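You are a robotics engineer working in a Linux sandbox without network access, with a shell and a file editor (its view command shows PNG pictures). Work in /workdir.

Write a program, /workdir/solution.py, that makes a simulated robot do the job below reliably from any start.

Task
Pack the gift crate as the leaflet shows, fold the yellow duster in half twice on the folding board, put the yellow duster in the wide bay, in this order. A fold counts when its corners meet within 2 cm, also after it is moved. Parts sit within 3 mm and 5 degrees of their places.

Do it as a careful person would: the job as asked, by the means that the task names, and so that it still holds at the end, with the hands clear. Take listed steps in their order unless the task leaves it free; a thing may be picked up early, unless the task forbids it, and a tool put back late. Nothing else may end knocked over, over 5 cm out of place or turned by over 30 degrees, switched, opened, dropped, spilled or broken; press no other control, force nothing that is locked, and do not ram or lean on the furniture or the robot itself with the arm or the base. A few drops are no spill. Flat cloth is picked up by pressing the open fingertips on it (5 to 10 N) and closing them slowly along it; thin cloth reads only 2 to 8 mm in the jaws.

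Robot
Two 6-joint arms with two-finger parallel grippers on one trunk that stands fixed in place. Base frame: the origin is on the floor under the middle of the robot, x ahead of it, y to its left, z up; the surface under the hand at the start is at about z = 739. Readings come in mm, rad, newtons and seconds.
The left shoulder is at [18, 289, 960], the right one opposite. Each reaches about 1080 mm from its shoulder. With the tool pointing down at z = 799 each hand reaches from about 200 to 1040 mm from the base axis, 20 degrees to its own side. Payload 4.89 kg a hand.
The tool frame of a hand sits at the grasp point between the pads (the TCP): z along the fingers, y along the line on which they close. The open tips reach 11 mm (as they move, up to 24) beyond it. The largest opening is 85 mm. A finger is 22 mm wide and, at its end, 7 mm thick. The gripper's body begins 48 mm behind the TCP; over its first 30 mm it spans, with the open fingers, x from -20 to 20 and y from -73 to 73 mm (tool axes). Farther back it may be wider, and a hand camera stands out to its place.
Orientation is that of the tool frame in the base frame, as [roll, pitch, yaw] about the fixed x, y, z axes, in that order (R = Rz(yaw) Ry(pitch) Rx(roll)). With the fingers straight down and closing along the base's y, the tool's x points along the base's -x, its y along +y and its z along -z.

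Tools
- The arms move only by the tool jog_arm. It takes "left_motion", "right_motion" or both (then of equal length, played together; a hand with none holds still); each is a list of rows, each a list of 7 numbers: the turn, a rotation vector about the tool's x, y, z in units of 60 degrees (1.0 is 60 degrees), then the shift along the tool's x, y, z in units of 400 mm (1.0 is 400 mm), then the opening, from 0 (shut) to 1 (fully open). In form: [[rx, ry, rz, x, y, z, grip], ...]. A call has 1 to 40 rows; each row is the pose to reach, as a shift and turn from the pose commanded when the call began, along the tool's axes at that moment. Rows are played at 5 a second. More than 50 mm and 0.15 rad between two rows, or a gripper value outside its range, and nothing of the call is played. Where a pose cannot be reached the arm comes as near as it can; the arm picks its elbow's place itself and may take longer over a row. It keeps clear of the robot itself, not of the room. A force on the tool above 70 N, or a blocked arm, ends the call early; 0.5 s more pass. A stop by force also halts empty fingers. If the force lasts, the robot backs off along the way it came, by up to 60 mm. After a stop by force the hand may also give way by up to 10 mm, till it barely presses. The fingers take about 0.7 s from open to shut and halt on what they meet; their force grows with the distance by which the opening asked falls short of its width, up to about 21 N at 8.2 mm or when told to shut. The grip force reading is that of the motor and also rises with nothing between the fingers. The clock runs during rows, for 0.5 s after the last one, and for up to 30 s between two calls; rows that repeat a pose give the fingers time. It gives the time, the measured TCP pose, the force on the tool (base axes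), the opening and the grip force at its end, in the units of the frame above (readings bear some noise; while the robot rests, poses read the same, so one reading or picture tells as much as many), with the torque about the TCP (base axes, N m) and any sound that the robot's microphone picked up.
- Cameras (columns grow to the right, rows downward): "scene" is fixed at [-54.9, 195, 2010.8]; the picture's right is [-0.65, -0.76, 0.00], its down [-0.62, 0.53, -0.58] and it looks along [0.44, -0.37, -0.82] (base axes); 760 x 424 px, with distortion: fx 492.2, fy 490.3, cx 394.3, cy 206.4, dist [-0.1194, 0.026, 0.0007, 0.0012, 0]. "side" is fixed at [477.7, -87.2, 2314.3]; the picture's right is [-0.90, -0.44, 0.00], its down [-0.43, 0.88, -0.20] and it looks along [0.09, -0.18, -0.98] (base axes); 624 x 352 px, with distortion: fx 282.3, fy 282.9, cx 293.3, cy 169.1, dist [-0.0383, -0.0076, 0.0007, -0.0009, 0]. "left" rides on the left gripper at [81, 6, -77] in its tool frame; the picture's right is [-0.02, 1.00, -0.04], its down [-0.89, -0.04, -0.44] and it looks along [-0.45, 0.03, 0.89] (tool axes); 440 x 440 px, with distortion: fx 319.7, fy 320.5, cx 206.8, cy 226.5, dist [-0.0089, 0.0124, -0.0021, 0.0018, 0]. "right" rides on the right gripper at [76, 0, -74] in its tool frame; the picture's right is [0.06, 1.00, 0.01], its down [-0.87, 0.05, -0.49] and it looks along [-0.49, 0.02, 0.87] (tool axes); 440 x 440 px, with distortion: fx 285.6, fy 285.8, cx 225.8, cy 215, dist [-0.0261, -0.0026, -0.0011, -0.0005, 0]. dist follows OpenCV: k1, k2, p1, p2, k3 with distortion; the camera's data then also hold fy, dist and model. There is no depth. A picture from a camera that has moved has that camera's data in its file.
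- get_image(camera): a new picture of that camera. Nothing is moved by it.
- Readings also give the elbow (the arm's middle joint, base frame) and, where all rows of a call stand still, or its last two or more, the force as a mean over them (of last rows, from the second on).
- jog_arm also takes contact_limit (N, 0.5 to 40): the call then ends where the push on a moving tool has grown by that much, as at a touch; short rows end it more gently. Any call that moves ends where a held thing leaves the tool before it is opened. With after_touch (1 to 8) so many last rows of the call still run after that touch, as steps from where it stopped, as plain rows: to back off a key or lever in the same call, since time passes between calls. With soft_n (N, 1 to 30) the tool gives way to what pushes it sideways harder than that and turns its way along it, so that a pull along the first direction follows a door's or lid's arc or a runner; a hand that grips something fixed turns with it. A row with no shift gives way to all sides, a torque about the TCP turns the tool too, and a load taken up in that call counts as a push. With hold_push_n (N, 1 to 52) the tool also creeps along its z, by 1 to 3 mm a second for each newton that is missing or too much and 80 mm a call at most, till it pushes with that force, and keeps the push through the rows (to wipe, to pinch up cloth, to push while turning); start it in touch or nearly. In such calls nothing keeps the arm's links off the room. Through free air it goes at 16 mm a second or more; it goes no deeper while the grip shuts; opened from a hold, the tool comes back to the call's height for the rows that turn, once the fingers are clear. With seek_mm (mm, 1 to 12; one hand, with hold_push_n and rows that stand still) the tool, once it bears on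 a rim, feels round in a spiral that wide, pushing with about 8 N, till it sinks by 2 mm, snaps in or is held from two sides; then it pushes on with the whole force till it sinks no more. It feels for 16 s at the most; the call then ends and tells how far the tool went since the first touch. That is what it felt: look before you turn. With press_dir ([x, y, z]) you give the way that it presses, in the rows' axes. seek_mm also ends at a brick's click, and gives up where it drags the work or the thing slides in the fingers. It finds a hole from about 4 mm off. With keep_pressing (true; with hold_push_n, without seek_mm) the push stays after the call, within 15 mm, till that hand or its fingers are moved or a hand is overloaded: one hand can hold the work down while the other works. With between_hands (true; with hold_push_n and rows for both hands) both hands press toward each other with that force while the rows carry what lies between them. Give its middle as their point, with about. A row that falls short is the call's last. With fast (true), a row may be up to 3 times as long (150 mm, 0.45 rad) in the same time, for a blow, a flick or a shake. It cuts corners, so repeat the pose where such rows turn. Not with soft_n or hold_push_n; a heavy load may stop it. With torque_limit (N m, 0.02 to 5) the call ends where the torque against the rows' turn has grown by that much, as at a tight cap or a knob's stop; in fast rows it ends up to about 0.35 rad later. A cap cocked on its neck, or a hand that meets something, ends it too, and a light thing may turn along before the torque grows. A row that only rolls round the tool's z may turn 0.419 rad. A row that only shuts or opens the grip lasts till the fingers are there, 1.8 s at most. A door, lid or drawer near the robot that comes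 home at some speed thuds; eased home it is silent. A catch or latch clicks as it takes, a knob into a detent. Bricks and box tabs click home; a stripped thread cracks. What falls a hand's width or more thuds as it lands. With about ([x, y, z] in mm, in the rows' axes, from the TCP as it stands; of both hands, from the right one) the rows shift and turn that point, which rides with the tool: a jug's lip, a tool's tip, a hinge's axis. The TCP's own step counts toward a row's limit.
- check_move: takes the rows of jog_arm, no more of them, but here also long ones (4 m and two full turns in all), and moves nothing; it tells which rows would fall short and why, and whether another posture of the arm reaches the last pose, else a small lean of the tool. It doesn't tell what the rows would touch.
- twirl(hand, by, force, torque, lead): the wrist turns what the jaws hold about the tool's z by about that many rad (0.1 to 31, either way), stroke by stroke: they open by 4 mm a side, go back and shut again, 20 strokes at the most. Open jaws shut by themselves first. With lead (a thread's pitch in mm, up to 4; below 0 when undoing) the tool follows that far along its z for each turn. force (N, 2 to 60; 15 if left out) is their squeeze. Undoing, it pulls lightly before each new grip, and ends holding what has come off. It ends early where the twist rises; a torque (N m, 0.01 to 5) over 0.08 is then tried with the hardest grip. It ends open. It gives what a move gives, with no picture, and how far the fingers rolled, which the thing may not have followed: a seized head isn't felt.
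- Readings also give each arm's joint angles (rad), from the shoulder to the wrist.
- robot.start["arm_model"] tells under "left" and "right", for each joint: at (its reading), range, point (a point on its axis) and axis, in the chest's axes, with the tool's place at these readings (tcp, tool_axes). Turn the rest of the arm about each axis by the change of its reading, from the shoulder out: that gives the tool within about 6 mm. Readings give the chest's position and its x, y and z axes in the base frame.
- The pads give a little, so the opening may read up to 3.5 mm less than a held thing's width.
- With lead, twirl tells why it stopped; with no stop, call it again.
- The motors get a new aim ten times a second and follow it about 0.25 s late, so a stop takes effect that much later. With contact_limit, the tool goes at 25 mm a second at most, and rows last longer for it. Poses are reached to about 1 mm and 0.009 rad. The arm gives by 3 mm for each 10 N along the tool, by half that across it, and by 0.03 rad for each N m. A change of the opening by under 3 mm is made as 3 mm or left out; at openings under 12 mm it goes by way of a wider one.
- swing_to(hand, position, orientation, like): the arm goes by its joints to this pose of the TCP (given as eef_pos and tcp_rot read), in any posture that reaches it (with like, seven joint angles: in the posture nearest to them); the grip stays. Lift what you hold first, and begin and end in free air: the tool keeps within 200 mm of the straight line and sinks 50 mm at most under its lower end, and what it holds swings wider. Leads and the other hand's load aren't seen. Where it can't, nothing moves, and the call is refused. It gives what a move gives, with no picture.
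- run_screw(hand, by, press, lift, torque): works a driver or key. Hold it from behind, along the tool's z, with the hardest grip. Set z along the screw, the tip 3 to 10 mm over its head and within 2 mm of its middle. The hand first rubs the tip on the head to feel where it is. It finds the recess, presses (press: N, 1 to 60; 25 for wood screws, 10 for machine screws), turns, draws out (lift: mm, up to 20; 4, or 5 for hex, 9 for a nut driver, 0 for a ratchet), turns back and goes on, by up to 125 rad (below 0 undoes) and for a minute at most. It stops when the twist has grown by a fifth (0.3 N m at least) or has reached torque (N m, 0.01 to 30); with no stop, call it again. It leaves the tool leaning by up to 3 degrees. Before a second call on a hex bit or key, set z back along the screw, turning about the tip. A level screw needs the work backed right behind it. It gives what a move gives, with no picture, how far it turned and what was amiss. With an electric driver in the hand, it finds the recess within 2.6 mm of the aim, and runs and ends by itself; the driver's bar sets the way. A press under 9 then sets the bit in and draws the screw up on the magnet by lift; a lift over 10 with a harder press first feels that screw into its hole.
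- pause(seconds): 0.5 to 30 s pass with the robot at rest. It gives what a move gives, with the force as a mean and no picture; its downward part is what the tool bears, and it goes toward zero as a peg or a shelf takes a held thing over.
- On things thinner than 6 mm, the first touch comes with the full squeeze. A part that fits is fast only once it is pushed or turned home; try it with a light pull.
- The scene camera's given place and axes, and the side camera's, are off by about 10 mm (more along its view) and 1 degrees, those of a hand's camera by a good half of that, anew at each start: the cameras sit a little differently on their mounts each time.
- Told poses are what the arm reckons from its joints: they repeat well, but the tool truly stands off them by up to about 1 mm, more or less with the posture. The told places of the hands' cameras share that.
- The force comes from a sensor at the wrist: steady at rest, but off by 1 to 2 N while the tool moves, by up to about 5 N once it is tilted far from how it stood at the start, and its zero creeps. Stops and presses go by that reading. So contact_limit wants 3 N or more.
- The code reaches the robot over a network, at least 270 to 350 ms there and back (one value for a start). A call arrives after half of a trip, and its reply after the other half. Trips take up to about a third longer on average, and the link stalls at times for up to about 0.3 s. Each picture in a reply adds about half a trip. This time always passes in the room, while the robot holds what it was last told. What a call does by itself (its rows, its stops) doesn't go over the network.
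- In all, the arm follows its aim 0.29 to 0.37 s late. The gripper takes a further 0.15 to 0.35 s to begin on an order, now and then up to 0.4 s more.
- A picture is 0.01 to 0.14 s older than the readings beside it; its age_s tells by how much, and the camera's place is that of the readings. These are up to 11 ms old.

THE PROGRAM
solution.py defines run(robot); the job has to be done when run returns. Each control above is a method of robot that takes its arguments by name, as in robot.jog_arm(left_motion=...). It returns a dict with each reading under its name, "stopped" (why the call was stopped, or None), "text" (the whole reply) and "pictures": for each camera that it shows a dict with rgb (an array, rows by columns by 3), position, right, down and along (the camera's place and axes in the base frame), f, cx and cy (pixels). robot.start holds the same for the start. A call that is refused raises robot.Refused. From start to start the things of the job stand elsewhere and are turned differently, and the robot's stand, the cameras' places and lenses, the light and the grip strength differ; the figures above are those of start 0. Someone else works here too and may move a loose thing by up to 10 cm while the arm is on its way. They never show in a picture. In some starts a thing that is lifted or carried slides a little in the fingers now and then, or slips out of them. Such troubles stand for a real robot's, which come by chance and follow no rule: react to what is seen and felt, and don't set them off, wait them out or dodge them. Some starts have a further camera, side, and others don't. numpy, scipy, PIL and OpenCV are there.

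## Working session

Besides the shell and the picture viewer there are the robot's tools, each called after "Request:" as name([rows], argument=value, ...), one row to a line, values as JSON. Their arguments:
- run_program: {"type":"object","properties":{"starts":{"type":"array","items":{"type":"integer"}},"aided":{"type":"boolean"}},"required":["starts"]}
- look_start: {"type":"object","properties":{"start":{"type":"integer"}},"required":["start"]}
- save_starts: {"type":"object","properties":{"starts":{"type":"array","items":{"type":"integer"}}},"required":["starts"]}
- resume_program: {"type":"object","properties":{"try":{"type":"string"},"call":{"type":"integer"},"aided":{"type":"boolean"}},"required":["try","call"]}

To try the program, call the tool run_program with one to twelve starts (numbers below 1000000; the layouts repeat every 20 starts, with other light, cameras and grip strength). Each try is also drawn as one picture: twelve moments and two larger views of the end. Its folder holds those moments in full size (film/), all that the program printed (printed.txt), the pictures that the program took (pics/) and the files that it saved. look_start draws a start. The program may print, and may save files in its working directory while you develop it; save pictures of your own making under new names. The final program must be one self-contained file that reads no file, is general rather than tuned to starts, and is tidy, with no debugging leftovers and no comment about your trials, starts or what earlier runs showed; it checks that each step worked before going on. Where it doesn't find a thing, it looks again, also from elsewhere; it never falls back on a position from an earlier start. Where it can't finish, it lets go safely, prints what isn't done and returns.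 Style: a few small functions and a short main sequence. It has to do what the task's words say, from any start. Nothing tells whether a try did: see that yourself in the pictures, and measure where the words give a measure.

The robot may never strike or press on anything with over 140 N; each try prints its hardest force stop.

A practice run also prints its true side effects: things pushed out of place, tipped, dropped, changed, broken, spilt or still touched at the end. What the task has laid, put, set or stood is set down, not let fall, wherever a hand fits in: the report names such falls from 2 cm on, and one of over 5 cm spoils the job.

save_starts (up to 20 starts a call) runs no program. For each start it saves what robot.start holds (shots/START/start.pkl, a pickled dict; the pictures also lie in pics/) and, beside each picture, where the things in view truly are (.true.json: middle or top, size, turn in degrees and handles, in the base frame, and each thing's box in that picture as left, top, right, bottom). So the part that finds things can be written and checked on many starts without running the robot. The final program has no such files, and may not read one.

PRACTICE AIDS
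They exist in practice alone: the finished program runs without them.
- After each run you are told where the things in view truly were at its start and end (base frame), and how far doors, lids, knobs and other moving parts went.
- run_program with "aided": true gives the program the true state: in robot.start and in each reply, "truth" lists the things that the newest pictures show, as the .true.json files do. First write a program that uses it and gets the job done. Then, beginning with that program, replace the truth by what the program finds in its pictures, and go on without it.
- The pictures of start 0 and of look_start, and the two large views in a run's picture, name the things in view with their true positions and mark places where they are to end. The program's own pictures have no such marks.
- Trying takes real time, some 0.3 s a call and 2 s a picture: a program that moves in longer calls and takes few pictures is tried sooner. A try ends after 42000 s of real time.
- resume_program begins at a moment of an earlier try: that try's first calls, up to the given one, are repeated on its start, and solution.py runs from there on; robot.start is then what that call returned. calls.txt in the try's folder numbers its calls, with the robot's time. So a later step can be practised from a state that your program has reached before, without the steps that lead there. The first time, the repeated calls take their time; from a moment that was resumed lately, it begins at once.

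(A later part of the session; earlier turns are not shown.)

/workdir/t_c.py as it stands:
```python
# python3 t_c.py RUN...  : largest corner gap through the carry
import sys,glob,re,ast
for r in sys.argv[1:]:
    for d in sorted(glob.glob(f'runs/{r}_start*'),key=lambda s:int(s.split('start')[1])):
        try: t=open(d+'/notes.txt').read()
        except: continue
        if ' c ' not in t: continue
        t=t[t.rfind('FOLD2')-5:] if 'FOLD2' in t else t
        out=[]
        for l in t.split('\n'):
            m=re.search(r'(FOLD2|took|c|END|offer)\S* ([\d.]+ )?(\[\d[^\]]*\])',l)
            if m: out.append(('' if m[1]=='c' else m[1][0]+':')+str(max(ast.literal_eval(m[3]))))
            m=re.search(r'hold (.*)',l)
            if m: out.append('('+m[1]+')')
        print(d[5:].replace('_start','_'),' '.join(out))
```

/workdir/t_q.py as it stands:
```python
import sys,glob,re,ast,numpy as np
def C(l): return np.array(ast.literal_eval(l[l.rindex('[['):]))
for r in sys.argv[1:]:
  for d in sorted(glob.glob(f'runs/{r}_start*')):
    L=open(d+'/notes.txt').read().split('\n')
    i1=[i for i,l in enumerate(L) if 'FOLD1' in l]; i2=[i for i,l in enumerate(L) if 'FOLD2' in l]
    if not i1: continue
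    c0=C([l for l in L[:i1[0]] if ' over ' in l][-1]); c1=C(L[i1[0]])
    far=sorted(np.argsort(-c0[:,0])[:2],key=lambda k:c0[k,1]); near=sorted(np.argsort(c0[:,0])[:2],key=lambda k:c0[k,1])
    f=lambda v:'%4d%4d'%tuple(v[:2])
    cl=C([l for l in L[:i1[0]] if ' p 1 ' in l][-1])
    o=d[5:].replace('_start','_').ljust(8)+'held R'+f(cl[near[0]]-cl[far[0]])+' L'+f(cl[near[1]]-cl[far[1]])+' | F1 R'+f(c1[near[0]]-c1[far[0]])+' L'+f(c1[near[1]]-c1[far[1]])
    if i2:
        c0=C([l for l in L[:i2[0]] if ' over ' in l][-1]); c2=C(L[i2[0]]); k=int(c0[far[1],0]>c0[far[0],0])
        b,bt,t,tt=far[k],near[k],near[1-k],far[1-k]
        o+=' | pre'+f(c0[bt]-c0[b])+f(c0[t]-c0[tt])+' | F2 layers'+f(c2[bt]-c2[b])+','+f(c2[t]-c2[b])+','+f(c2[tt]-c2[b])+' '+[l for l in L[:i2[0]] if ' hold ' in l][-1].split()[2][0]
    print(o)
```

Request:
run_program(starts=[141,143,147,149,156,160,162,164,165,166,168,170], aided=true)

```text
start 141: the program ran to its end; ended at 1071 s after 543 calls; force stops 0; side effects: none; picture: runs/079_start141/film.png
truly, at the start (base frame, mm): long pale divider middle [660.0, -335.0, 758.0], turned 84.0 degrees; short dark divider middle [696.0, -339.0, 758.0], turned -96.0 degrees; long pale divider middle [802.0, -350.0, 758.0], turned -96.0 degrees; short dark divider middle [732.0, -340.0, 758.0], turned -96.0 degrees; name board middle [765.0, -360.0, 758.0], turned 85.0 degrees; feed bottle middle [448.0, -367.0, 778.0], turned 140.0 degrees; twine spool middle [586.0, -232.0, 765.0], turned 16.0 degrees; oil bottle middle [496.0, -266.0, 778.0], turned -174.0 degrees; seedling pot middle [570.0, -386.0, 765.0], turned 165.0 degrees; wax jar middle [691.0, -457.0, 764.0], turned -82.0 degrees; seedling pot middle [563.0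, -304.0, 765.0], turned -123.0 degrees; yellow duster middle [664.0, 200.0, 754.0], its own corners [[719.0, 267.0, 738.0], [750.0, 199.0, 753.0], [563.0, 125.0, 738.0], [652.0, 275.0, 750.0]], 32% lying open; folding board top [681.0, 175.0, 737.0], turned -96.0 degrees; wide bay top [586.0, -89.0, 738.0], turned -96.0 degrees; gift crate middle [646.0, -96.0, 757.0], turned -96.0 degrees
truly, at the end (base frame, mm): long pale divider middle [737.0, -106.0, 759.0], turned 84.0 degrees; short dark divider middle [729.0, -133.0, 759.0], turned -6.0 degrees; long pale divider middle [678.0, -98.0, 759.0], turned -96.0 degrees; short dark divider middle [736.0, -76.0, 759.0], turned -6.0 degrees; name board middle [498.0, -79.0, 759.0], turned 84.0 degrees; feed bottle middle [773.0, -50.0, 784.0], turned 170.0 degrees; twine spool middle [767.0, -109.0, 771.0], turned 15.0 degrees; oil bottle middle [760.0, -165.0, 784.0], turned -175.0 degrees; seedling pot middle [701.0, -160.0, 771.0], turned 174.0 degrees; wax jar middle [706.0, -103.0, 770.0], turned 22.0 degrees; seedling pot middle [712.0, -45.0, 771.0], turned -96.0 degrees; yellow duster middle [587.0, -88.0, 742.0], its own corners [[524.0, -26.0, 739.0], [526.0, -26.0, 742.0], [535.0, -17.0, 743.0], [544.0, -19.0, 742.0]], 26% lying open; folding board top [681.0, 175.0, 737.0], turned -96.0 degrees; wide bay top [586.0, -89.0, 738.0], turned -96.0 degrees; gift crate middle [646.0, -96.0, 757.0], turned -96.0 degrees; leaflet middle [980.0, -166.0, 859.0], turned -91.0 degrees

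start 143: the program ran to its end; ended at 1309 s after 676 calls; force stops 0; side effects: none; picture: runs/079_start143/film.png
truly, at the start (base frame, mm): long pale divider middle [584.0, -97.0, 767.0], turned -84.0 degrees; short dark divider middle [616.0, -94.0, 767.0], turned -84.0 degrees; long pale divider middle [712.0, -84.0, 767.0], turned -84.0 degrees; short dark divider middle [648.0, -90.0, 767.0], turned -84.0 degrees; name board middle [680.0, -87.0, 767.0], turned -84.0 degrees; feed bottle middle [511.0, -72.0, 785.0], turned -146.0 degrees; twine spool middle [452.0, -74.0, 774.0], turned -22.0 degrees; oil bottle middle [380.0, -57.0, 785.0], turned 131.0 degrees; seedling pot middle [538.0, -181.0, 773.0], turned 64.0 degrees; wax jar middle [444.0, -208.0, 773.0], turned 36.0 degrees; seedling pot middle [389.0, -124.0, 773.0], turned 104.0 degrees; yellow duster middle [515.0, 427.0, 766.0], its own corners [[591.0, 508.0, 758.0], [596.0, 433.0, 765.0], [417.0, 363.0, 749.0], [501.0, 491.0, 772.0]], 31% lying open; folding board top [493.0, 406.0, 749.0], turned -84.0 degrees; wide bay top [455.0, 139.0, 749.0], turned -94.0 degrees; gift crate middle [510.0, 136.0, 766.0], turned -94.0 degrees; leaflet middle [857.0, 157.0, 883.0], turned -76.0 degrees
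truly, at the end (base frame, mm): long pale divider middle [591.0, 130.0, 768.0], turned -93.0 degrees; short dark divider middle [590.0, 157.0, 768.0], turned -4.0 degrees; long pale divider middle [537.0, 134.0, 768.0], turned -93.0 degrees; short dark divider middle [585.0, 105.0, 768.0], turned -4.0 degrees; name board middle [374.0, 143.0, 768.0], turned -94.0 degrees; feed bottle middle [622.0, 182.0, 791.0], turned -111.0 degrees; twine spool middle [618.0, 128.0, 779.0], turned -1.0 degrees; oil bottle middle [616.0, 75.0, 791.0], turned 152.0 degrees; seedling pot middle [560.0, 78.0, 779.0], turned -4.0 degrees; wax jar middle [563.0, 132.0, 778.0], turned 26.0 degrees; seedling pot middle [567.0, 185.0, 779.0], turned 87.0 degrees; yellow duster middle [453.0, 144.0, 752.0], its own corners [[390.0, 199.0, 750.0], [388.0, 200.0, 751.0], [391.0, 206.0, 751.0], [389.0, 204.0, 752.0]], 26% lying open; folding board top [493.0, 406.0, 749.0], turned -84.0 degrees; wide bay top [454.0, 138.0, 749.0], turned -93.0 degrees; gift crate middle [508.0, 135.0, 766.0], turned -93.0 degrees; leaflet middle [857.0, 157.0, 883.0], turned -76.0 degrees

start 147: the program ran to its end; ended at 1145 s after 568 calls; force stops 0; side effects: none; picture: runs/079_start147/film.png
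truly, at the start (base frame, mm): long pale divider middle [770.0, -377.0, 766.0], turned 78.0 degrees; short dark divider middle [665.0, -366.0, 766.0], turned -102.0 degrees; long pale divider middle [699.0, -373.0, 766.0], turned 78.0 degrees; short dark divider middle [733.0, -380.0, 766.0], turned -102.0 degrees; name board middle [630.0, -359.0, 766.0], turned -102.0 degrees; feed bottle middle [655.0, -491.0, 786.0], turned 158.0 degrees; twine spool middle [542.0, -248.0, 774.0], turned -96.0 degrees; oil bottle middle [476.0, -232.0, 786.0], turned -6.0 degrees; seedling pot middle [534.0, -441.0, 774.0], turned -53.0 degrees; wax jar middle [463.0, -428.0, 773.0], turned -40.0 degrees; seedling pot middle [523.0, -338.0, 774.0], turned 73.0 degrees; yellow duster middle [725.0, 117.0, 763.0], its own corners [[823.0, 183.0, 763.0], [829.0, 118.0, 747.0], [613.0, 49.0, 747.0], [670.0, 205.0, 747.0]], 37% lying open; folding board top [702.0, 147.0, 746.0], turned -102.0 degrees; wide bay top [575.0, -99.0, 747.0], turned -103.0 degrees; wooden pot middle [774.0, -700.0, 1211.0], turned -100.0 degrees; gift crate middle [633.0, -112.0, 765.0], turned -103.0 degrees
truly, at the end (base frame, mm): long pale divider middle [665.0, -120.0, 767.0], turned 77.0 degrees; short dark divider middle [712.0, -159.0, 767.0], turned -13.0 degrees; long pale divider middle [722.0, -133.0, 767.0], turned 77.0 degrees; short dark divider middle [725.0, -104.0, 767.0], turned -13.0 degrees; name board middle [491.0, -79.0, 767.0], turned -103.0 degrees; feed bottle middle [764.0, -83.0, 792.0], turned -127.0 degrees; twine spool middle [752.0, -138.0, 780.0], turned -95.0 degrees; oil bottle middle [739.0, -194.0, 792.0], turned -9.0 degrees; seedling pot middle [681.0,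 -181.0, 780.0], turned -13.0 degrees; wax jar middle [694.0, -125.0, 779.0], turned 34.0 degrees; seedling pot middle [707.0, -71.0, 780.0], turned 77.0 degrees; yellow duster middle [576.0, -100.0, 750.0], its own corners [[526.0, -28.0, 748.0], [529.0, -31.0, 749.0], [531.0, -24.0, 750.0], [527.0, -27.0, 751.0]], 27% lying open; folding board top [702.0, 147.0, 746.0], turned -102.0 degrees; wide bay top [575.0, -99.0, 747.0], turned -103.0 degrees; gift crate middle [633.0, -112.0, 765.0], turned -103.0 degrees; leaflet middle [968.0, -198.0, 870.0], turned -112.0 degrees

start 149: the program ran to its end; ended at 1419 s after 703 calls; force stops 0; side effects: none; picture: runs/079_start149/film.png
truly, at the start (base frame, mm): long pale divider middle [815.0, 8.0, 759.0], turned -76.0 degrees; short dark divider middle [750.0, -8.0, 759.0], turned -76.0 degrees; long pale divider middle [848.0, 17.0, 759.0], turned -76.0 degrees; short dark divider middle [782.0, 0.0, 759.0], turned -76.0 degrees; name board middle [718.0, -20.0, 759.0], turned -74.0 degrees; feed bottle middle [556.0, 21.0, 779.0], turned -100.0 degrees; twine spool middle [654.0, 51.0, 766.0], turned -46.0 degrees; oil bottle middle [523.0, -22.0, 779.0], turned 119.0 degrees; seedling pot middle [662.0, -104.0, 766.0], turned 113.0 degrees; wax jar middle [618.0, -32.0, 765.0], turned 8.0 degrees; seedling pot middle [596.0, -119.0, 766.0], turned -68.0 degrees; yellow duster middle [552.0, 456.0, 755.0], its own corners [[612.0, 560.0, 754.0], [643.0, 504.0, 740.0], [478.0, 364.0, 740.0], [450.0, 503.0, 740.0]], 38% lying open; folding board top [560.0, 471.0, 740.0], turned -76.0 degrees; wide bay top [567.0, 201.0, 741.0], turned -73.0 degrees; gift crate middle [622.0,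 218.0, 758.0], turned -73.0 degrees
truly, at the end (base frame, mm): long pale divider middle [708.0, 244.0, 760.0], turned -73.0 degrees; short dark divider middle [696.0, 268.0, 760.0], turned 17.0 degrees; long pale divider middle [653.0, 227.0, 760.0], turned -73.0 degrees; short dark divider middle [712.0, 216.0, 760.0], turned 17.0 degrees; name board middle [487.0, 177.0, 760.0], turned -73.0 degrees; feed bottle middle [718.0, 306.0, 784.0], turned -67.0 degrees; twine spool middle [736.0, 252.0, 772.0], turned -27.0 degrees; oil bottle middle [751.0, 198.0, 784.0], turned 137.0 degrees; seedling pot middle [696.0, 182.0, 772.0], turned 17.0 degrees; wax jar middle [680.0, 235.0, 771.0], turned -5.0 degrees; seedling pot middle [664.0, 287.0, 772.0], turned -73.0 degrees; yellow duster middle [405.0, 357.0, 738.0], its own corners [[445.0, 437.0, 741.0], [441.0, 423.0, 745.0], [443.0, 436.0, 740.0], [445.0, 430.0, 741.0]], 24% lying open; folding board top [560.0, 471.0, 740.0], turned -76.0 degrees; wide bay top [567.0, 201.0, 741.0], turned -73.0 degrees; gift crate middle [623.0, 218.0, 758.0], turned -73.0 degrees

start 156: the program ran to its end; ended at 1223 s after 618 calls; force stops 0; side effects: none; picture: runs/079_start156/film.png
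truly, at the start (base frame, mm): long pale divider middle [654.0, -365.0, 756.0], turned -97.0 degrees; short dark divider middle [584.0, -356.0, 756.0], turned -97.0 degrees; long pale divider middle [689.0, -369.0, 756.0], turned -97.0 degrees; short dark divider middle [551.0, -342.0, 756.0], turned 82.0 degrees; name board middle [619.0, -360.0, 756.0], turned 83.0 degrees; feed bottle middle [376.0, -310.0, 776.0], turned -155.0 degrees; twine spool middle [460.0, -279.0, 764.0], turned -144.0 degrees; oil bottle middle [750.0, -434.0, 776.0], turned -111.0 degrees; seedling pot middle [488.0, -374.0, 763.0], turned 30.0 degrees; wax jar middle [379.0, -426.0, 763.0], turned -175.0 degrees; seedling pot middle [408.0, -368.0, 763.0], turned 59.0 degrees; yellow duster middle [565.0, 167.0, 753.0], its own corners [[657.0, 207.0, 741.0], [653.0, 131.0, 748.0], [440.0, 138.0, 736.0], [592.0, 226.0, 747.0]], 31% lying open; folding board top [582.0, 159.0, 736.0], turned -97.0 degrees; wide bay top [459.0, -123.0, 737.0], turned -101.0 degrees; gift crate middle [518.0, -134.0, 755.0], turned -101.0 degrees
truly, at the end (base frame, mm): long pale divider middle [610.0, -151.0, 757.0], turned -101.0 degrees; short dark divider middle [611.0, -122.0, 757.0], turned -11.0 degrees; long pale divider middle [551.0, -140.0, 757.0], turned -101.0 degrees; short dark divider middle [600.0, -179.0, 757.0], turned -11.0 degrees; name board middle [375.0, -106.0, 757.0], turned 79.0 degrees; feed bottle middle [649.0, -101.0, 782.0], turned -129.0 degrees; twine spool middle [639.0, -158.0, 770.0], turned -148.0 degrees; oil bottle middle [628.0, -215.0, 782.0], turned -100.0 degrees; seedling pot middle [570.0, -203.0, 769.0], turned -11.0 degrees; wax jar middle [580.0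, -146.0, 769.0], turned -88.0 degrees; seedling pot middle [591.0, -90.0, 769.0], turned 170.0 degrees; yellow duster middle [462.0, -126.0, 740.0], its own corners [[412.0, -57.0, 737.0], [410.0, -58.0, 742.0], [413.0, -54.0, 743.0], [412.0, -55.0, 744.0]], 26% lying open; folding board top [582.0, 159.0, 736.0], turned -97.0 degrees; wide bay top [460.0, -123.0, 737.0], turned -101.0 degrees; gift crate middle [519.0, -134.0, 755.0], turned -101.0 degrees; leaflet middle [881.0, -173.0, 859.0], turned -103.0 degrees

start 160: the program ran to its end; ended at 1298 s after 627 calls; force stops 0; side effects: none; picture: runs/079_start160/film.png
truly, at the start (base frame, mm): long pale divider middle [762.0, -275.0, 763.0], turned -96.0 degrees; short dark divider middle [695.0, -268.0, 763.0], turned -96.0 degrees; long pale divider middle [797.0, -271.0, 763.0], turned -97.0 degrees; short dark divider middle [727.0, -279.0, 763.0], turned -98.0 degrees; name board middle [661.0, -264.0, 763.0], turned -96.0 degrees; feed bottle middle [501.0, -171.0, 782.0], turned 104.0 degrees; twine spool middle [476.0, -328.0, 770.0], turned -69.0 degrees; oil bottle middle [625.0, -371.0, 782.0], turned 167.0 degrees; seedling pot middle [588.0, -196.0, 770.0], turned 156.0 degrees; wax jar middle [718.0, -384.0, 769.0], turned -3.0 degrees; seedling pot middle [526.0, -274.0, 770.0], turned 149.0 degrees; yellow duster middle [656.0, 206.0, 759.0], its own corners [[727.0, 296.0, 768.0], [745.0, 225.0, 744.0], [578.0, 151.0, 744.0], [647.0, 267.0, 749.0]], 32% lying open; folding board top [682.0, 246.0, 744.0], turned -96.0 degrees; wide bay top [579.0, -21.0, 744.0], turned -107.0 degrees; gift crate middle [634.0, -38.0, 762.0], turned -107.0 degrees; wooden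 pot middle [834.0, -590.0, 1207.0], turned -94.0 degrees
truly, at the end (base frame, mm): long pale divider middle [718.0, -63.0, 764.0], turned -107.0 degrees; short dark divider middle [707.0, -88.0, 764.0], turned -17.0 degrees; long pale divider middle [663.0, -46.0, 764.0], turned -107.0 degrees; short dark divider middle [722.0, -36.0, 764.0], turned -17.0 degrees; name board middle [498.0, 5.0, 764.0], turned -107.0 degrees; feed bottle middle [762.0, -19.0, 788.0], turned 109.0 degrees; twine spool middle [745.0, -71.0, 776.0], turned -65.0 degrees; oil bottle middle [730.0, -124.0, 788.0], turned -174.0 degrees; seedling pot middle [674.0, -107.0, 776.0], turned -107.0 degrees; wax jar middle [689.0, -55.0, 775.0], turned 106.0 degrees; seedling pot middle [707.0, -1.0, 776.0], turned -107.0 degrees; yellow duster middle [582.0, -26.0, 748.0], its own corners [[542.0, 53.0, 746.0], [542.0, 51.0, 747.0], [537.0, 50.0, 748.0], [550.0, 44.0, 745.0]], 27% lying open; folding board top [682.0, 246.0, 744.0], turned -96.0 degrees; wide bay top [578.0, -19.0, 744.0], turned -107.0 degrees; gift crate middle [633.0, -37.0, 762.0], turned -107.0 degrees; leaflet middle [979.0, -158.0, 871.0], turned -91.0 degrees

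start 162: the program ran to its end; ended at 1785 s after 941 calls; force stops 0; side effects: none; picture: runs/079_start162/film.png
truly, at the start (base frame, mm): long pale divider middle [713.0, 52.0, 764.0], turned -77.0 degrees; short dark divider middle [648.0, 41.0, 764.0], turned -76.0 degrees; long pale divider middle [746.0, 60.0, 764.0], turned -77.0 degrees; short dark divider middle [683.0, 36.0, 764.0], turned -77.0 degrees; name board middle [614.0, 38.0, 764.0], turned -74.0 degrees; feed bottle middle [501.0, 56.0, 783.0], turned -84.0 degrees; twine spool middle [497.0, -128.0, 771.0], turned -44.0 degrees; oil bottle middle [430.0, 38.0, 783.0], turned 61.0 degrees; seedling pot middle [576.0, -70.0, 771.0], turned -84.0 degrees; wax jar middle [527.0, -1.0, 770.0], turned 102.0 degrees; seedling pot middle [448.0, -63.0, 771.0], turned -60.0 degrees; yellow duster middle [439.0, 507.0, 761.0], its own corners [[501.0, 590.0, 759.0], [524.0, 527.0, 752.0], [342.0, 417.0, 746.0], [409.0, 580.0, 754.0]], 34% lying open; folding board top [462.0, 516.0, 745.0], turned -77.0 degrees; wide bay top [468.0, 241.0, 746.0], turned -83.0 degrees; gift crate middle [524.0, 248.0, 763.0], turned -83.0 degrees; leaflet middle [842.0, 306.0, 881.0], turned -84.0 degrees
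truly, at the end (base frame, mm): long pale divider middle [610.0, 258.0, 765.0], turned -83.0 degrees; short dark divider middle [610.0, 230.0, 765.0], turned 8.0 degrees; long pale divider middle [554.0, 251.0, 765.0], turned -82.0 degrees; short dark divider middle [602.0, 284.0, 765.0], turned 8.0 degrees; name board middle [387.0, 230.0, 765.0], turned -83.0 degrees; feed bottle middle [630.0, 315.0, 788.0], turned -45.0 degrees; twine spool middle [636.0, 260.0, 777.0], turned -5.0 degrees; oil bottle middle [645.0, 207.0, 788.0], turned 89.0 degrees; seedling pot middle [588.0, 201.0, 776.0], turned -82.0 degrees; wax jar middle [582.0, 254.0, 776.0], turned 80.0 degrees; seedling pot middle [574.0, 307.0, 776.0], turned -83.0 degrees; yellow duster middle [427.0, 495.0, 747.0], its own corners [[326.0, 339.0, 741.0], [272.0, 587.0, 745.0], [525.0, 648.0, 753.0], [577.0, 399.0, 746.0]], 96% lying open; folding board top [462.0, 516.0, 745.0], turned -77.0 degrees; wide bay top [468.0, 240.0, 746.0], turned -83.0 degrees; gift crate middle [524.0, 247.0, 763.0], turned -83.0 degrees; leaflet middle [842.0, 306.0, 881.0], turned -84.0 degrees

start 164: the program ran to its end; ended at 1338 s after 642 calls; force stops 0; side effects: none; picture: runs/079_start164/film.png
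truly, at the start (base frame, mm): long pale divider middle [699.0, -271.0, 759.0], turned -95.0 degrees; short dark divider middle [629.0, -265.0, 759.0], turned -95.0 degrees; long pale divider middle [733.0, -274.0, 759.0], turned -95.0 degrees; short dark divider middle [664.0, -268.0, 759.0], turned -95.0 degrees; name board middle [594.0, -262.0, 759.0], turned -95.0 degrees; feed bottle middle [400.0, -287.0, 779.0], turned -174.0 degrees; twine spool middle [466.0, -256.0, 767.0], turned 39.0 degrees; oil bottle middle [462.0, -157.0, 779.0], turned -11.0 degrees; seedling pot middle [537.0, -362.0, 766.0], turned 163.0 degrees; wax jar middle [406.0, -360.0, 766.0], turned 40.0 degrees; seedling pot middle [540.0, -190.0, 766.0], turned 90.0 degrees; yellow duster middle [600.0, 210.0, 755.0], its own corners [[700.0, 288.0, 756.0], [686.0, 236.0, 746.0], [499.0, 153.0, 740.0], [564.0, 276.0, 757.0]], 31% lying open; folding board top [603.0, 249.0, 739.0], turned -95.0 degrees; wide bay top [507.0, -22.0, 740.0], turned -108.0 degrees; gift crate middle [563.0, -41.0, 758.0], turned -108.0 degrees
truly, at the end (base frame, mm): long pale divider middle [650.0, -67.0, 760.0], turned -108.0 degrees; short dark divider middle [656.0, -39.0, 760.0], turned -18.0 degrees; long pale divider middle [594.0, -49.0, 760.0], turned -108.0 degrees; short dark divider middle [638.0, -94.0, 760.0], turned -18.0 degrees; name board middle [424.0, 5.0, 760.0], turned -108.0 degrees; feed bottle middle [696.0, -23.0, 785.0], turned -112.0 degrees; twine spool middle [679.0, -77.0, 773.0], turned 41.0 degrees; oil bottle middle [662.0, -131.0, 785.0], turned 6.0 degrees; seedling pot middle [641.0, -5.0, 772.0], turned -108.0 degrees; wax jar middle [623.0, -58.0, 772.0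], turned 102.0 degrees; seedling pot middle [605.0, -113.0, 772.0], turned 73.0 degrees; yellow duster middle [507.0, -31.0, 746.0], its own corners [[464.0, 46.0, 747.0], [466.0, 44.0, 748.0], [454.0, 41.0, 752.0], [467.0, 34.0, 741.0]], 27% lying open; folding board top [603.0, 249.0, 739.0], turned -95.0 degrees; wide bay top [507.0, -22.0, 740.0], turned -108.0 degrees; gift crate middle [563.0, -40.0, 758.0], turned -108.0 degrees; leaflet middle [917.0, -73.0, 875.0], turned -85.0 degrees

start 165: the program ran to its end; ended at 1500 s after 731 calls; force stops 0; side effects: none; picture: runs/079_start165/film.png
truly, at the start (base frame, mm): long pale divider middle [789.0, -18.0, 760.0], turned -80.0 degrees; short dark divider middle [718.0, -25.0, 760.0], turned -80.0 degrees; long pale divider middle [824.0, -5.0, 760.0], turned -80.0 degrees; short dark divider middle [753.0, -18.0, 760.0], turned -80.0 degrees; name board middle [680.0, -22.0, 760.0], turned -80.0 degrees; feed bottle middle [535.0, -170.0, 780.0], turned -139.0 degrees; twine spool middle [580.0, 24.0, 767.0], turned 9.0 degrees; oil bottle middle [595.0, -165.0, 780.0], turned -175.0 degrees; seedling pot middle [743.0, -146.0, 767.0], turned 96.0 degrees; wax jar middle [497.0, -95.0, 766.0], turned 161.0 degrees; seedling pot middle [489.0, 10.0, 767.0], turned 162.0 degrees; yellow duster middle [531.0, 472.0, 757.0], its own corners [[613.0, 556.0, 755.0], [616.0, 508.0, 742.0], [429.0, 402.0, 740.0], [529.0, 533.0, 749.0]], 31% lying open; folding board top [560.0, 465.0, 739.0], turned -80.0 degrees; wide bay top [527.0, 184.0, 740.0], turned -80.0 degrees; gift crate middle [588.0, 195.0, 759.0], turned -80.0 degrees; wooden pot middle [946.0, -293.0, 1205.0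], turned -77.0 degrees
truly, at the end (base frame, mm): long pale divider middle [619.0, 205.0, 761.0], turned -79.0 degrees; short dark divider middle [679.0, 188.0, 761.0], turned 11.0 degrees; long pale divider middle [679.0, 217.0, 761.0], turned -79.0 degrees; short dark divider middle [669.0, 244.0, 761.0], turned 11.0 degrees; name board middle [439.0, 172.0, 761.0], turned -79.0 degrees; feed bottle middle [698.0, 281.0, 786.0], turned 26.0 degrees; twine spool middle [708.0, 223.0, 774.0], turned 24.0 degrees; oil bottle middle [720.0, 164.0, 786.0], turned -146.0 degrees; seedling pot middle [659.0, 153.0, 773.0], turned 101.0 degrees; wax jar middle [648.0, 211.0, 773.0], turned 146.0 degrees; seedling pot middle [639.0, 262.0, 773.0], turned -169.0 degrees; yellow duster middle [524.0, 188.0, 744.0], its own corners [[450.0, 237.0, 742.0], [452.0, 235.0, 743.0], [447.0, 232.0, 745.0], [454.0, 234.0, 741.0]], 27% lying open; folding board top [560.0, 465.0, 739.0], turned -80.0 degrees; wide bay top [526.0, 188.0, 740.0], turned -79.0 degrees; gift crate middle [586.0, 200.0, 759.0], turned -79.0 degrees; leaflet middle [978.0, 196.0, 872.0], turned -81.0 degrees

start 166: the program ran to its end; ended at 1212 s after 600 calls; force stops 0; side effects: none; picture: runs/079_start166/film.png
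truly, at the start (base frame, mm): long pale divider middle [706.0, -343.0, 772.0], turned -98.0 degrees; short dark divider middle [632.0, -332.0, 772.0], turned -98.0 degrees; long pale divider middle [742.0, -349.0, 772.0], turned -98.0 degrees; short dark divider middle [669.0, -338.0, 772.0], turned -98.0 degrees; name board middle [595.0, -327.0, 772.0], turned -98.0 degrees; feed bottle middle [498.0, -251.0, 794.0], turned -137.0 degrees; twine spool middle [408.0, -335.0, 780.0], turned 154.0 degrees; oil bottle middle [444.0, -272.0, 794.0], turned 169.0 degrees; seedling pot middle [496.0, -359.0, 780.0], turned -133.0 degrees; wax jar middle [400.0, -400.0, 779.0], turned 157.0 degrees; seedling pot middle [648.0, -462.0, 780.0], turned 82.0 degrees; yellow duster middle [616.0, 173.0, 767.0], its own corners [[714.0, 224.0, 756.0], [708.0, 145.0, 758.0], [495.0, 153.0, 751.0], [634.0, 237.0, 770.0]], 31% lying open; folding board top [641.0, 182.0, 751.0], turned -98.0 degrees; wide bay top [528.0, -111.0, 752.0], turned -99.0 degrees; gift crate middle [590.0, -121.0, 771.0], turned -99.0 degrees
truly, at the end (base frame, mm): long pale divider middle [685.0, -134.0, 773.0], turned -98.0 degrees; short dark divider middle [676.0, -164.0, 773.0], turned -9.0 degrees; long pale divider middle [623.0, -125.0, 773.0], turned -98.0 degrees; short dark divider middle [684.0, -104.0, 773.0], turned -9.0 degrees; name board middle [437.0, -98.0, 773.0], turned -99.0 degrees; feed bottle middle [726.0, -79.0, 800.0], turned -117.0 degrees; twine spool middle [717.0, -139.0, 787.0], turned 124.0 degrees; oil bottle middle [709.0, -199.0, 800.0], turned 169.0 degrees; seedling pot middle [663.0, -70.0, 786.0], turned -98.0 degrees; wax jar middle [654.0, -129.0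, 786.0], turned -162.0 degrees; seedling pot middle [645.0, -191.0, 786.0], turned 171.0 degrees; yellow duster middle [527.0, -110.0, 755.0], its own corners [[470.0, -46.0, 753.0], [474.0, -47.0, 754.0], [471.0, -40.0, 755.0], [472.0, -44.0, 756.0]], 26% lying open; folding board top [641.0, 182.0, 751.0], turned -98.0 degrees; wide bay top [527.0, -111.0, 752.0], turned -99.0 degrees; gift crate middle [590.0, -120.0, 771.0], turned -99.0 degrees; leaflet middle [938.0, -232.0, 871.0], turned -105.0 degrees

start 168: the program ran to its end; ended at 1116 s after 567 calls; force stops 0; side effects: none; picture: runs/079_start168/film.png
truly, at the start (base frame, mm): long pale divider middle [783.0, 16.0, 769.0], turned -76.0 degrees; short dark divider middle [711.0, -3.0, 769.0], turned -76.0 degrees; long pale divider middle [820.0, 25.0, 769.0], turned -76.0 degrees; short dark divider middle [747.0, 7.0, 769.0], turned -76.0 degrees; name board middle [674.0, -12.0, 769.0], turned -76.0 degrees; feed bottle middle [479.0, 31.0, 790.0], turned -63.0 degrees; twine spool middle [576.0, -155.0, 777.0], turned -134.0 degrees; oil bottle middle [480.0, -62.0, 790.0], turned 17.0 degrees; seedling pot middle [633.0, -112.0, 777.0], turned -63.0 degrees; wax jar middle [512.0, -151.0, 776.0], turned -174.0 degrees; seedling pot middle [601.0, -30.0, 777.0], turned -157.0 degrees; yellow duster middle [514.0, 462.0, 762.0], its own corners [[547.0, 541.0, 748.0], [606.0, 484.0, 751.0], [427.0, 394.0, 748.0], [480.0, 523.0, 751.0]], 34% lying open; folding board top [520.0, 475.0, 747.0], turned -76.0 degrees; wide bay top [525.0, 195.0, 748.0], turned -82.0 degrees; wooden pot middle [959.0, -254.0, 1214.0], turned -73.0 degrees; gift crate middle [589.0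, 205.0, 768.0], turned -82.0 degrees
truly, at the end (base frame, mm): long pale divider middle [684.0, 218.0, 770.0], turned -82.0 degrees; short dark divider middle [683.0, 188.0, 770.0], turned 8.0 degrees; long pale divider middle [621.0, 209.0, 770.0], turned -82.0 degrees; short dark divider middle [675.0, 248.0, 770.0], turned 8.0 degrees; name board middle [434.0, 183.0, 770.0], turned -82.0 degrees; feed bottle middle [707.0, 284.0, 797.0], turned -40.0 degrees; twine spool middle [715.0, 223.0, 783.0], turned -95.0 degrees; oil bottle middle [722.0, 163.0, 797.0], turned 38.0 degrees; seedling pot middle [661.0, 154.0, 783.0], turned 8.0 degrees; wax jar middle [652.0, 214.0, 782.0], turned 179.0 degrees; seedling pot middle [644.0, 274.0, 783.0], turned -82.0 degrees; yellow duster middle [533.0, 190.0, 753.0], its own corners [[459.0, 249.0, 749.0], [461.0, 247.0, 753.0], [469.0, 234.0, 753.0], [472.0, 233.0, 754.0]], 28% lying open; folding board top [520.0, 475.0, 747.0], turned -76.0 degrees; wide bay top [525.0, 195.0, 748.0], turned -82.0 degrees; gift crate middle [588.0, 204.0, 768.0], turned -82.0 degrees; leaflet middle [927.0, 158.0, 875.0], turned -71.0 degrees

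start 170: the program ran to its end; ended at 1126 s after 573 calls; force stops 0; side effects: none; picture: runs/079_start170/film.png
truly, at the start (base frame, mm): long pale divider middle [531.0, -216.0, 764.0], turned 81.0 degrees; short dark divider middle [568.0, -222.0, 764.0], turned -99.0 degrees; long pale divider middle [677.0, -239.0, 764.0], turned -99.0 degrees; short dark divider middle [604.0, -228.0, 764.0], turned -99.0 degrees; name board middle [643.0, -220.0, 764.0], turned 79.0 degrees; feed bottle middle [402.0, -130.0, 785.0], turned -2.0 degrees; twine spool middle [503.0, -116.0, 772.0], turned 140.0 degrees; oil bottle middle [508.0, -338.0, 785.0], turned -96.0 degrees; seedling pot middle [574.0, -341.0, 771.0], turned 100.0 degrees; wax jar middle [459.0, -165.0, 771.0], turned 77.0 degrees; seedling pot middle [367.0, -243.0, 771.0], turned 83.0 degrees; yellow duster middle [583.0, 302.0, 760.0], its own corners [[636.0, 367.0, 743.0], [676.0, 305.0, 747.0], [487.0, 250.0, 743.0], [546.0, 374.0, 743.0]], 30% lying open; folding board top [582.0, 292.0, 742.0], turned -99.0 degrees; wide bay top [458.0, 21.0, 743.0], turned -97.0 degrees; gift crate middle [520.0, 14.0, 763.0], turned -97.0 degrees; wooden pot middle [695.0, -551.0, 1207.0], turned -97.0 degrees
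truly, at the end (base frame, mm): long pale divider middle [616.0, 3.0, 765.0], turned -97.0 degrees; short dark divider middle [608.0, -26.0, 765.0], turned -7.0 degrees; long pale divider middle [555.0, 10.0, 765.0], turned -97.0 degrees; short dark divider middle [616.0, 33.0, 765.0], turned -7.0 degrees; name board middle [369.0, 33.0, 765.0], turned 83.0 degrees; feed bottle middle [654.0, 59.0, 791.0], turned 15.0 degrees; twine spool middle [647.0, 1.0, 778.0], turned -158.0 degrees; oil bottle middle [640.0, -60.0, 791.0], turned -78.0 degrees; seedling pot middle [579.0, -51.0, 777.0], turned 173.0 degrees; wax jar middle [586.0, 7.0, 777.0], turned 50.0 degrees; seedling pot middle [592.0, 67.0, 777.0], turned 84.0 degrees; yellow duster middle [466.0, 23.0, 746.0], its own corners [[414.0, 95.0, 744.0], [414.0, 92.0, 745.0], [422.0, 97.0, 747.0], [421.0, 96.0, 748.0]], 27% lying open; folding board top [582.0, 292.0, 742.0], turned -99.0 degrees; wide bay top [458.0, 21.0, 743.0], turned -97.0 degrees; gift crate middle [521.0, 14.0, 763.0], turned -97.0 degrees; leaflet middle [822.0, -36.0, 862.0], turned -98.0 degrees
```

```bash
cd /workdir && python3 t_c.py 079; grep -E 'CRASH|FAILED' runs/079*/notes.txt | cut -c10-200; python3 t_q.py 079; echo; sed -n '/FOLD2/,$p' runs/079_start149/notes.txt | grep -E 'hold|took' | cut -c1-60;  sed -n '/PACKED/,$p' runs/079_start162/notes.txt | grep -E 'hold|took|refused|over|ON END|!!.*(block|force)|ROLLED' | cut -c1-150 | sed -E 's/ \[[0-9]+, .*//' | head -40
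```

```text
079_141 F:13 (right -68 25 0 56 -27) t:19 21 22 23 24 24 24 23 23 26 30 28 24 22 E:21
079_143 F:9 (right -72 25 15 40 -2) t:9 9 9 10 10 12 12 13 12 12 19 8 12 7 E:7
079_147 F:6 (right -72 25 0 56 -29) t:7 8 8 9 8 8 9 9 9 9 11 10 7 7 E:7
079_156 F:8 (right -73 0 0 48 -12) t:6 7 7 7 8 7 7 7 7 9 24 12 8 9 E:7
079_160 F:9 (right -70 25 0 56 -29) t:9 9 8 9 9 9 9 9 10 11 15 12 11 16 E:14
079_164 F:11 (right -73 15 0 40 -3) t:11 10 11 12 11 11 12 14 17 23 24 16 17 21 E:18
079_165 F:7 (right -73 25 15 40 33) t:9 8 8 9 9 10 9 10 10 10 15 12 8 8 E:8
079_166 F:12 (right -70 25 15 48 -14) t:10 10 11 11 11 11 12 12 12 13 12 8 7 7 E:7
079_168 F:22 (right -74 25 15 40 33) t:22 26 25 24 26 25 23 22 23 23 31 23 24 21 E:21
079_170 F:12 (right -72 15 0 40 -3) t:11 11 11 12 12 11 11 11 11 12 15 17 9 10 E:9
start149/notes.txt:1418 CRASH [('run', 2257), ('put_away', 2110), ('take_packet', 2092)] Failed('the folded duster does not stay in the jaws')
start162/notes.txt:1785 CRASH [('run', 2257), ('fold_duster', 2134), ('first_fold', 2048)] Failed("the duster's edge does not stay in the jaws")
079_141 held R  -7   2 L   0  -4 | F1 R  -1   0 L  11  -3 | pre  -3  -3   3  12 | F2 layers  -3  -3,  -1  -8,  -1 -14 r
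079_143 held R  -5   1 L  -6   5 | F1 R   1   0 L  -1   2 | pre  -4   1  -2  -4 | F2 layers  -4   0,   3  -7,  -2  -1 r
079_147 held R  -6   6 L  -8   1 | F1 R  -3   4 L  -2   1 | pre  -7  -3  -2  -4 | F2 layers  -5  -3,   0  -6,  -4  -1 r
079_149 held R -16  -7 L  -5   6 | F1 R  -9  -5 L  11   4 | pre   1  -6  -4  15 | F2 layers   2  -7,   1  -3,  -6 -17 l
079_156 held R  -5   7 L  -4 -18 | F1 R   4   3 L   5 -10 | pre  -3   5   4   1 | F2 layers  -4   4,   0  -2,   2  -1 r
079_160 held R  -2  -4 L -12  -3 | F1 R   3  -9 L  -3  -5 | pre   7   4   3  -5 | F2 layers   7   4,   2   0,   2   5 l
079_164 held R  -3  -9 L -14   1 | F1 R   2  -8 L  -3  -7 | pre   5   4   0  -4 | F2 layers   7   5,   1  -1,   3   6 r
079_165 held R -12 -12 L -12  -3 | F1 R  -1 -10 L   2  -9 | pre   6   1   5  -1 | F2 layers   7   0,   4  -3,   7   1 l
079_166 held R -11   0 L  -3  -2 | F1 R  -7  -1 L   8  -1 | pre  -1  -7  -2   7 | F2 layers  -2  -7,   8  -8,   4 -11 r
079_168 held R -14   1 L  -1  -3 | F1 R  -7   1 L  10  -4 | pre  -3  -7   1   7 | F2 layers  -4  -7,  -5 -14,  -7 -20 l
079_170 held R  -7   2 L  -5  -4 | F1 R  -1   0 L   2   1 | pre  -3  -1  -1   2 | F2 layers  -3  -1,   3 -11,   2 -11 l

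1284 hold right -75 25 0 40 35
1294 took 11.6 [15, 6, 17, 4, 2, 13] [[-95, -14, 6], [-104, 
1338 hold right -86 25 0 40 35
1348 took 0.0 [15, 6, 14, 6, 3, 9] [[-123, -16, 6], [-128, -
1393 hold right -77 25 0 40 35
1403 took 0.0 [15, 6, 14, 6, 2, 9] [[-120, -5, 6], [-127, -1
966 over [17. 10.]
976 hold right -117 30 15 40 50
986 took 2.0
989 refused left 74 45 0 56 left hand would fall short: row 15, 16, 17, 18, 19, 20, 21, 22, 23, 24, 25 (row 15: the arm would meet the robot's body; s
989 refused left 74 45 0 56 left hand would fall short: row 17, 18, 19, 20, 21, 22, 23, 24, 25 (row 17: the arm would meet the robot's body; short by 
989 refused left 74 45 0 48 left hand would fall short: row 15, 16, 17, 18, 19, 20, 21, 22, 23, 24, 25 (row 15: the arm would meet the robot's body; s
989 refused left 74 45 0 48 left hand would fall short: row 17, 18, 19, 20, 21, 22, 23, 24, 25 (row 17: the arm would meet the robot's body; short by 
989 refused left 74 55 15 56 left hand would fall short: row 17, 18, 19, 20, 21, 22, 23, 24, 25 (row 17: the arm would meet the robot's body; short by
989 refused left 74 55 15 56 left hand would fall short: row 17, 18, 19, 20, 21, 22, 23, 24, 25 (row 17: the arm would meet the robot's body; short by
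989 refused left 74 55 15 48 left hand would fall short: row 17, 18, 19, 20, 21, 22, 23, 24, 25 (row 17: the arm would meet the robot's body; short by
989 refused left 74 55 15 48 left hand would fall short: row 17, 18, 19, 20, 21, 22, 23, 24, 25 (row 17: the arm would meet the robot's body; short by
989 refused left 74 45 0 40 left hand would fall short: row 15, 16, 17, 18, 19, 20, 21, 22, 23, 24, 25 (row 15: the arm would meet the robot's body; s
989 refused left 74 45 0 40 left hand would fall short: row 17, 18, 19, 20, 21, 22, 23, 24, 25 (row 17: the arm would meet the robot's body; short by 
989 refused left 74 55 15 40 left hand would fall short: row 17, 18, 19, 20 (row 17: the arm would meet the robot's body; short by 5.0 mm and 0.0 rad;
989 refused left 74 55 15 40 left hand would fall short: row 17, 18, 19, 20 (row 17: the arm would meet the robot's body; short by 5.0 mm and 0.0 rad;
989 refused left 74 55 0 56 left hand would fall short: row 17, 18, 19, 20, 21, 22, 23, 24, 25 (row 17: the arm would meet the robot's body; short by 
989 refused left 74 55 0 56 left hand would fall short: row 16, 17, 18, 19, 20, 21, 22, 23, 24, 25 (row 16: the arm would meet the robot's body; short
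989 refused left 74 55 0 48 left hand would fall short: row 17, 18, 19, 20, 21, 22, 23, 24, 25 (row 17: the arm would meet the robot's body; short by 
989 refused left 74 55 0 48 left hand would fall short: row 16, 17, 18, 19, 20, 21, 22, 23, 24, 25 (row 16: the arm would meet the robot's body; short
989 refused left 74 55 0 40 left hand would fall short: row 17, 18, 19, 20, 21, 22, 23, 24, 25 (row 17: the arm would meet the robot's body; short by 
989 refused left 74 55 0 40 left hand would fall short: row 16, 17, 18, 19, 20, 21, 22, 23, 24, 25 (row 16: the arm would meet the robot's body; short
1134 over [13. 17.]
1145 hold right -120 15 0 40 43
1156 took 1.6
1159 refused left 75 45 0 56 left hand would fall short: row 15, 16, 17, 18, 19, 20, 21, 22, 23, 24, 25 (row 15: the arm would meet the robot's body; 
1159 refused left 75 45 0 56 left hand would fall short: row 17, 18, 19, 20, 21, 22, 23, 24, 25 (row 17: the arm would meet the robot's body; short by
1159 refused left 75 45 0 48 left hand would fall short: row 15, 16, 17, 18, 19, 20, 21, 22, 23, 24, 25 (row 15: the arm would meet the robot's body; 
1159 refused left 75 45 0 48 left hand would fall short: row 17, 18, 19, 20, 21, 22, 23, 24, 25 (row 17: the arm would meet the robot's body; short by
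1159 refused left 75 55 15 56 left hand would fall short: row 19, 20, 21, 22, 23, 24, 25 (row 19: the arm would meet the robot's body; short by 45.0 m
1159 refused left 75 55 15 56 left hand would fall short: row 19, 20, 21, 22, 23, 24, 25 (row 19: the arm would meet the robot's body; short by 45.0 m
1159 refused left 75 45 0 40 left hand would fall short: row 15, 16, 17, 18, 19, 20, 21, 22, 23, 24, 25 (row 15: the arm would meet the robot's body; 
1159 refused left 75 45 0 40 left hand would fall short: row 17, 18, 19, 20, 21, 22, 23, 24, 25 (row 17: the arm would meet the robot's body; short by
1159 refused left 75 55 15 48 left hand would fall short: row 19, 20 (row 19: the arm would meet the robot's body; short by 46.0 mm and 0.244 rad; ano
1159 refused left 75 55 15 48 left hand would fall short: row 19, 20 (row 19: the arm would meet the robot's body; short by 46.0 mm and 0.244 rad; ano
1159 refused left 75 55 15 40 left hand would fall short: row 19 (row 19: the arm would meet the robot's body; short by 45.0 mm and 0.262 rad; another
1159 refused left 75 55 15 40 left hand would fall short: row 19 (row 19: the arm would meet the robot's body; short by 45.0 mm and 0.262 rad; another
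1159 refused left 75 55 0 56 left hand would fall short: row 17, 18, 19, 20, 21, 22, 23, 24, 25 (row 17: the arm would meet the robot's body; short by
1159 refused left 75 55 0 56 left hand would fall short: row 17, 18, 19, 20, 21, 22, 23, 24, 25 (row 17: the arm would meet the robot's body; short by
1159 refused left 75 55 0 48 left hand would fall short: row 17, 18, 19, 20, 21, 22, 23, 24, 25 (row 17: the arm would meet the robot's body; short by
1159 refused left 75 55 0 48 left hand would fall short: row 17, 18, 19, 20, 21, 22, 23, 24, 25 (row 17: the arm would meet the robot's body; short by
```

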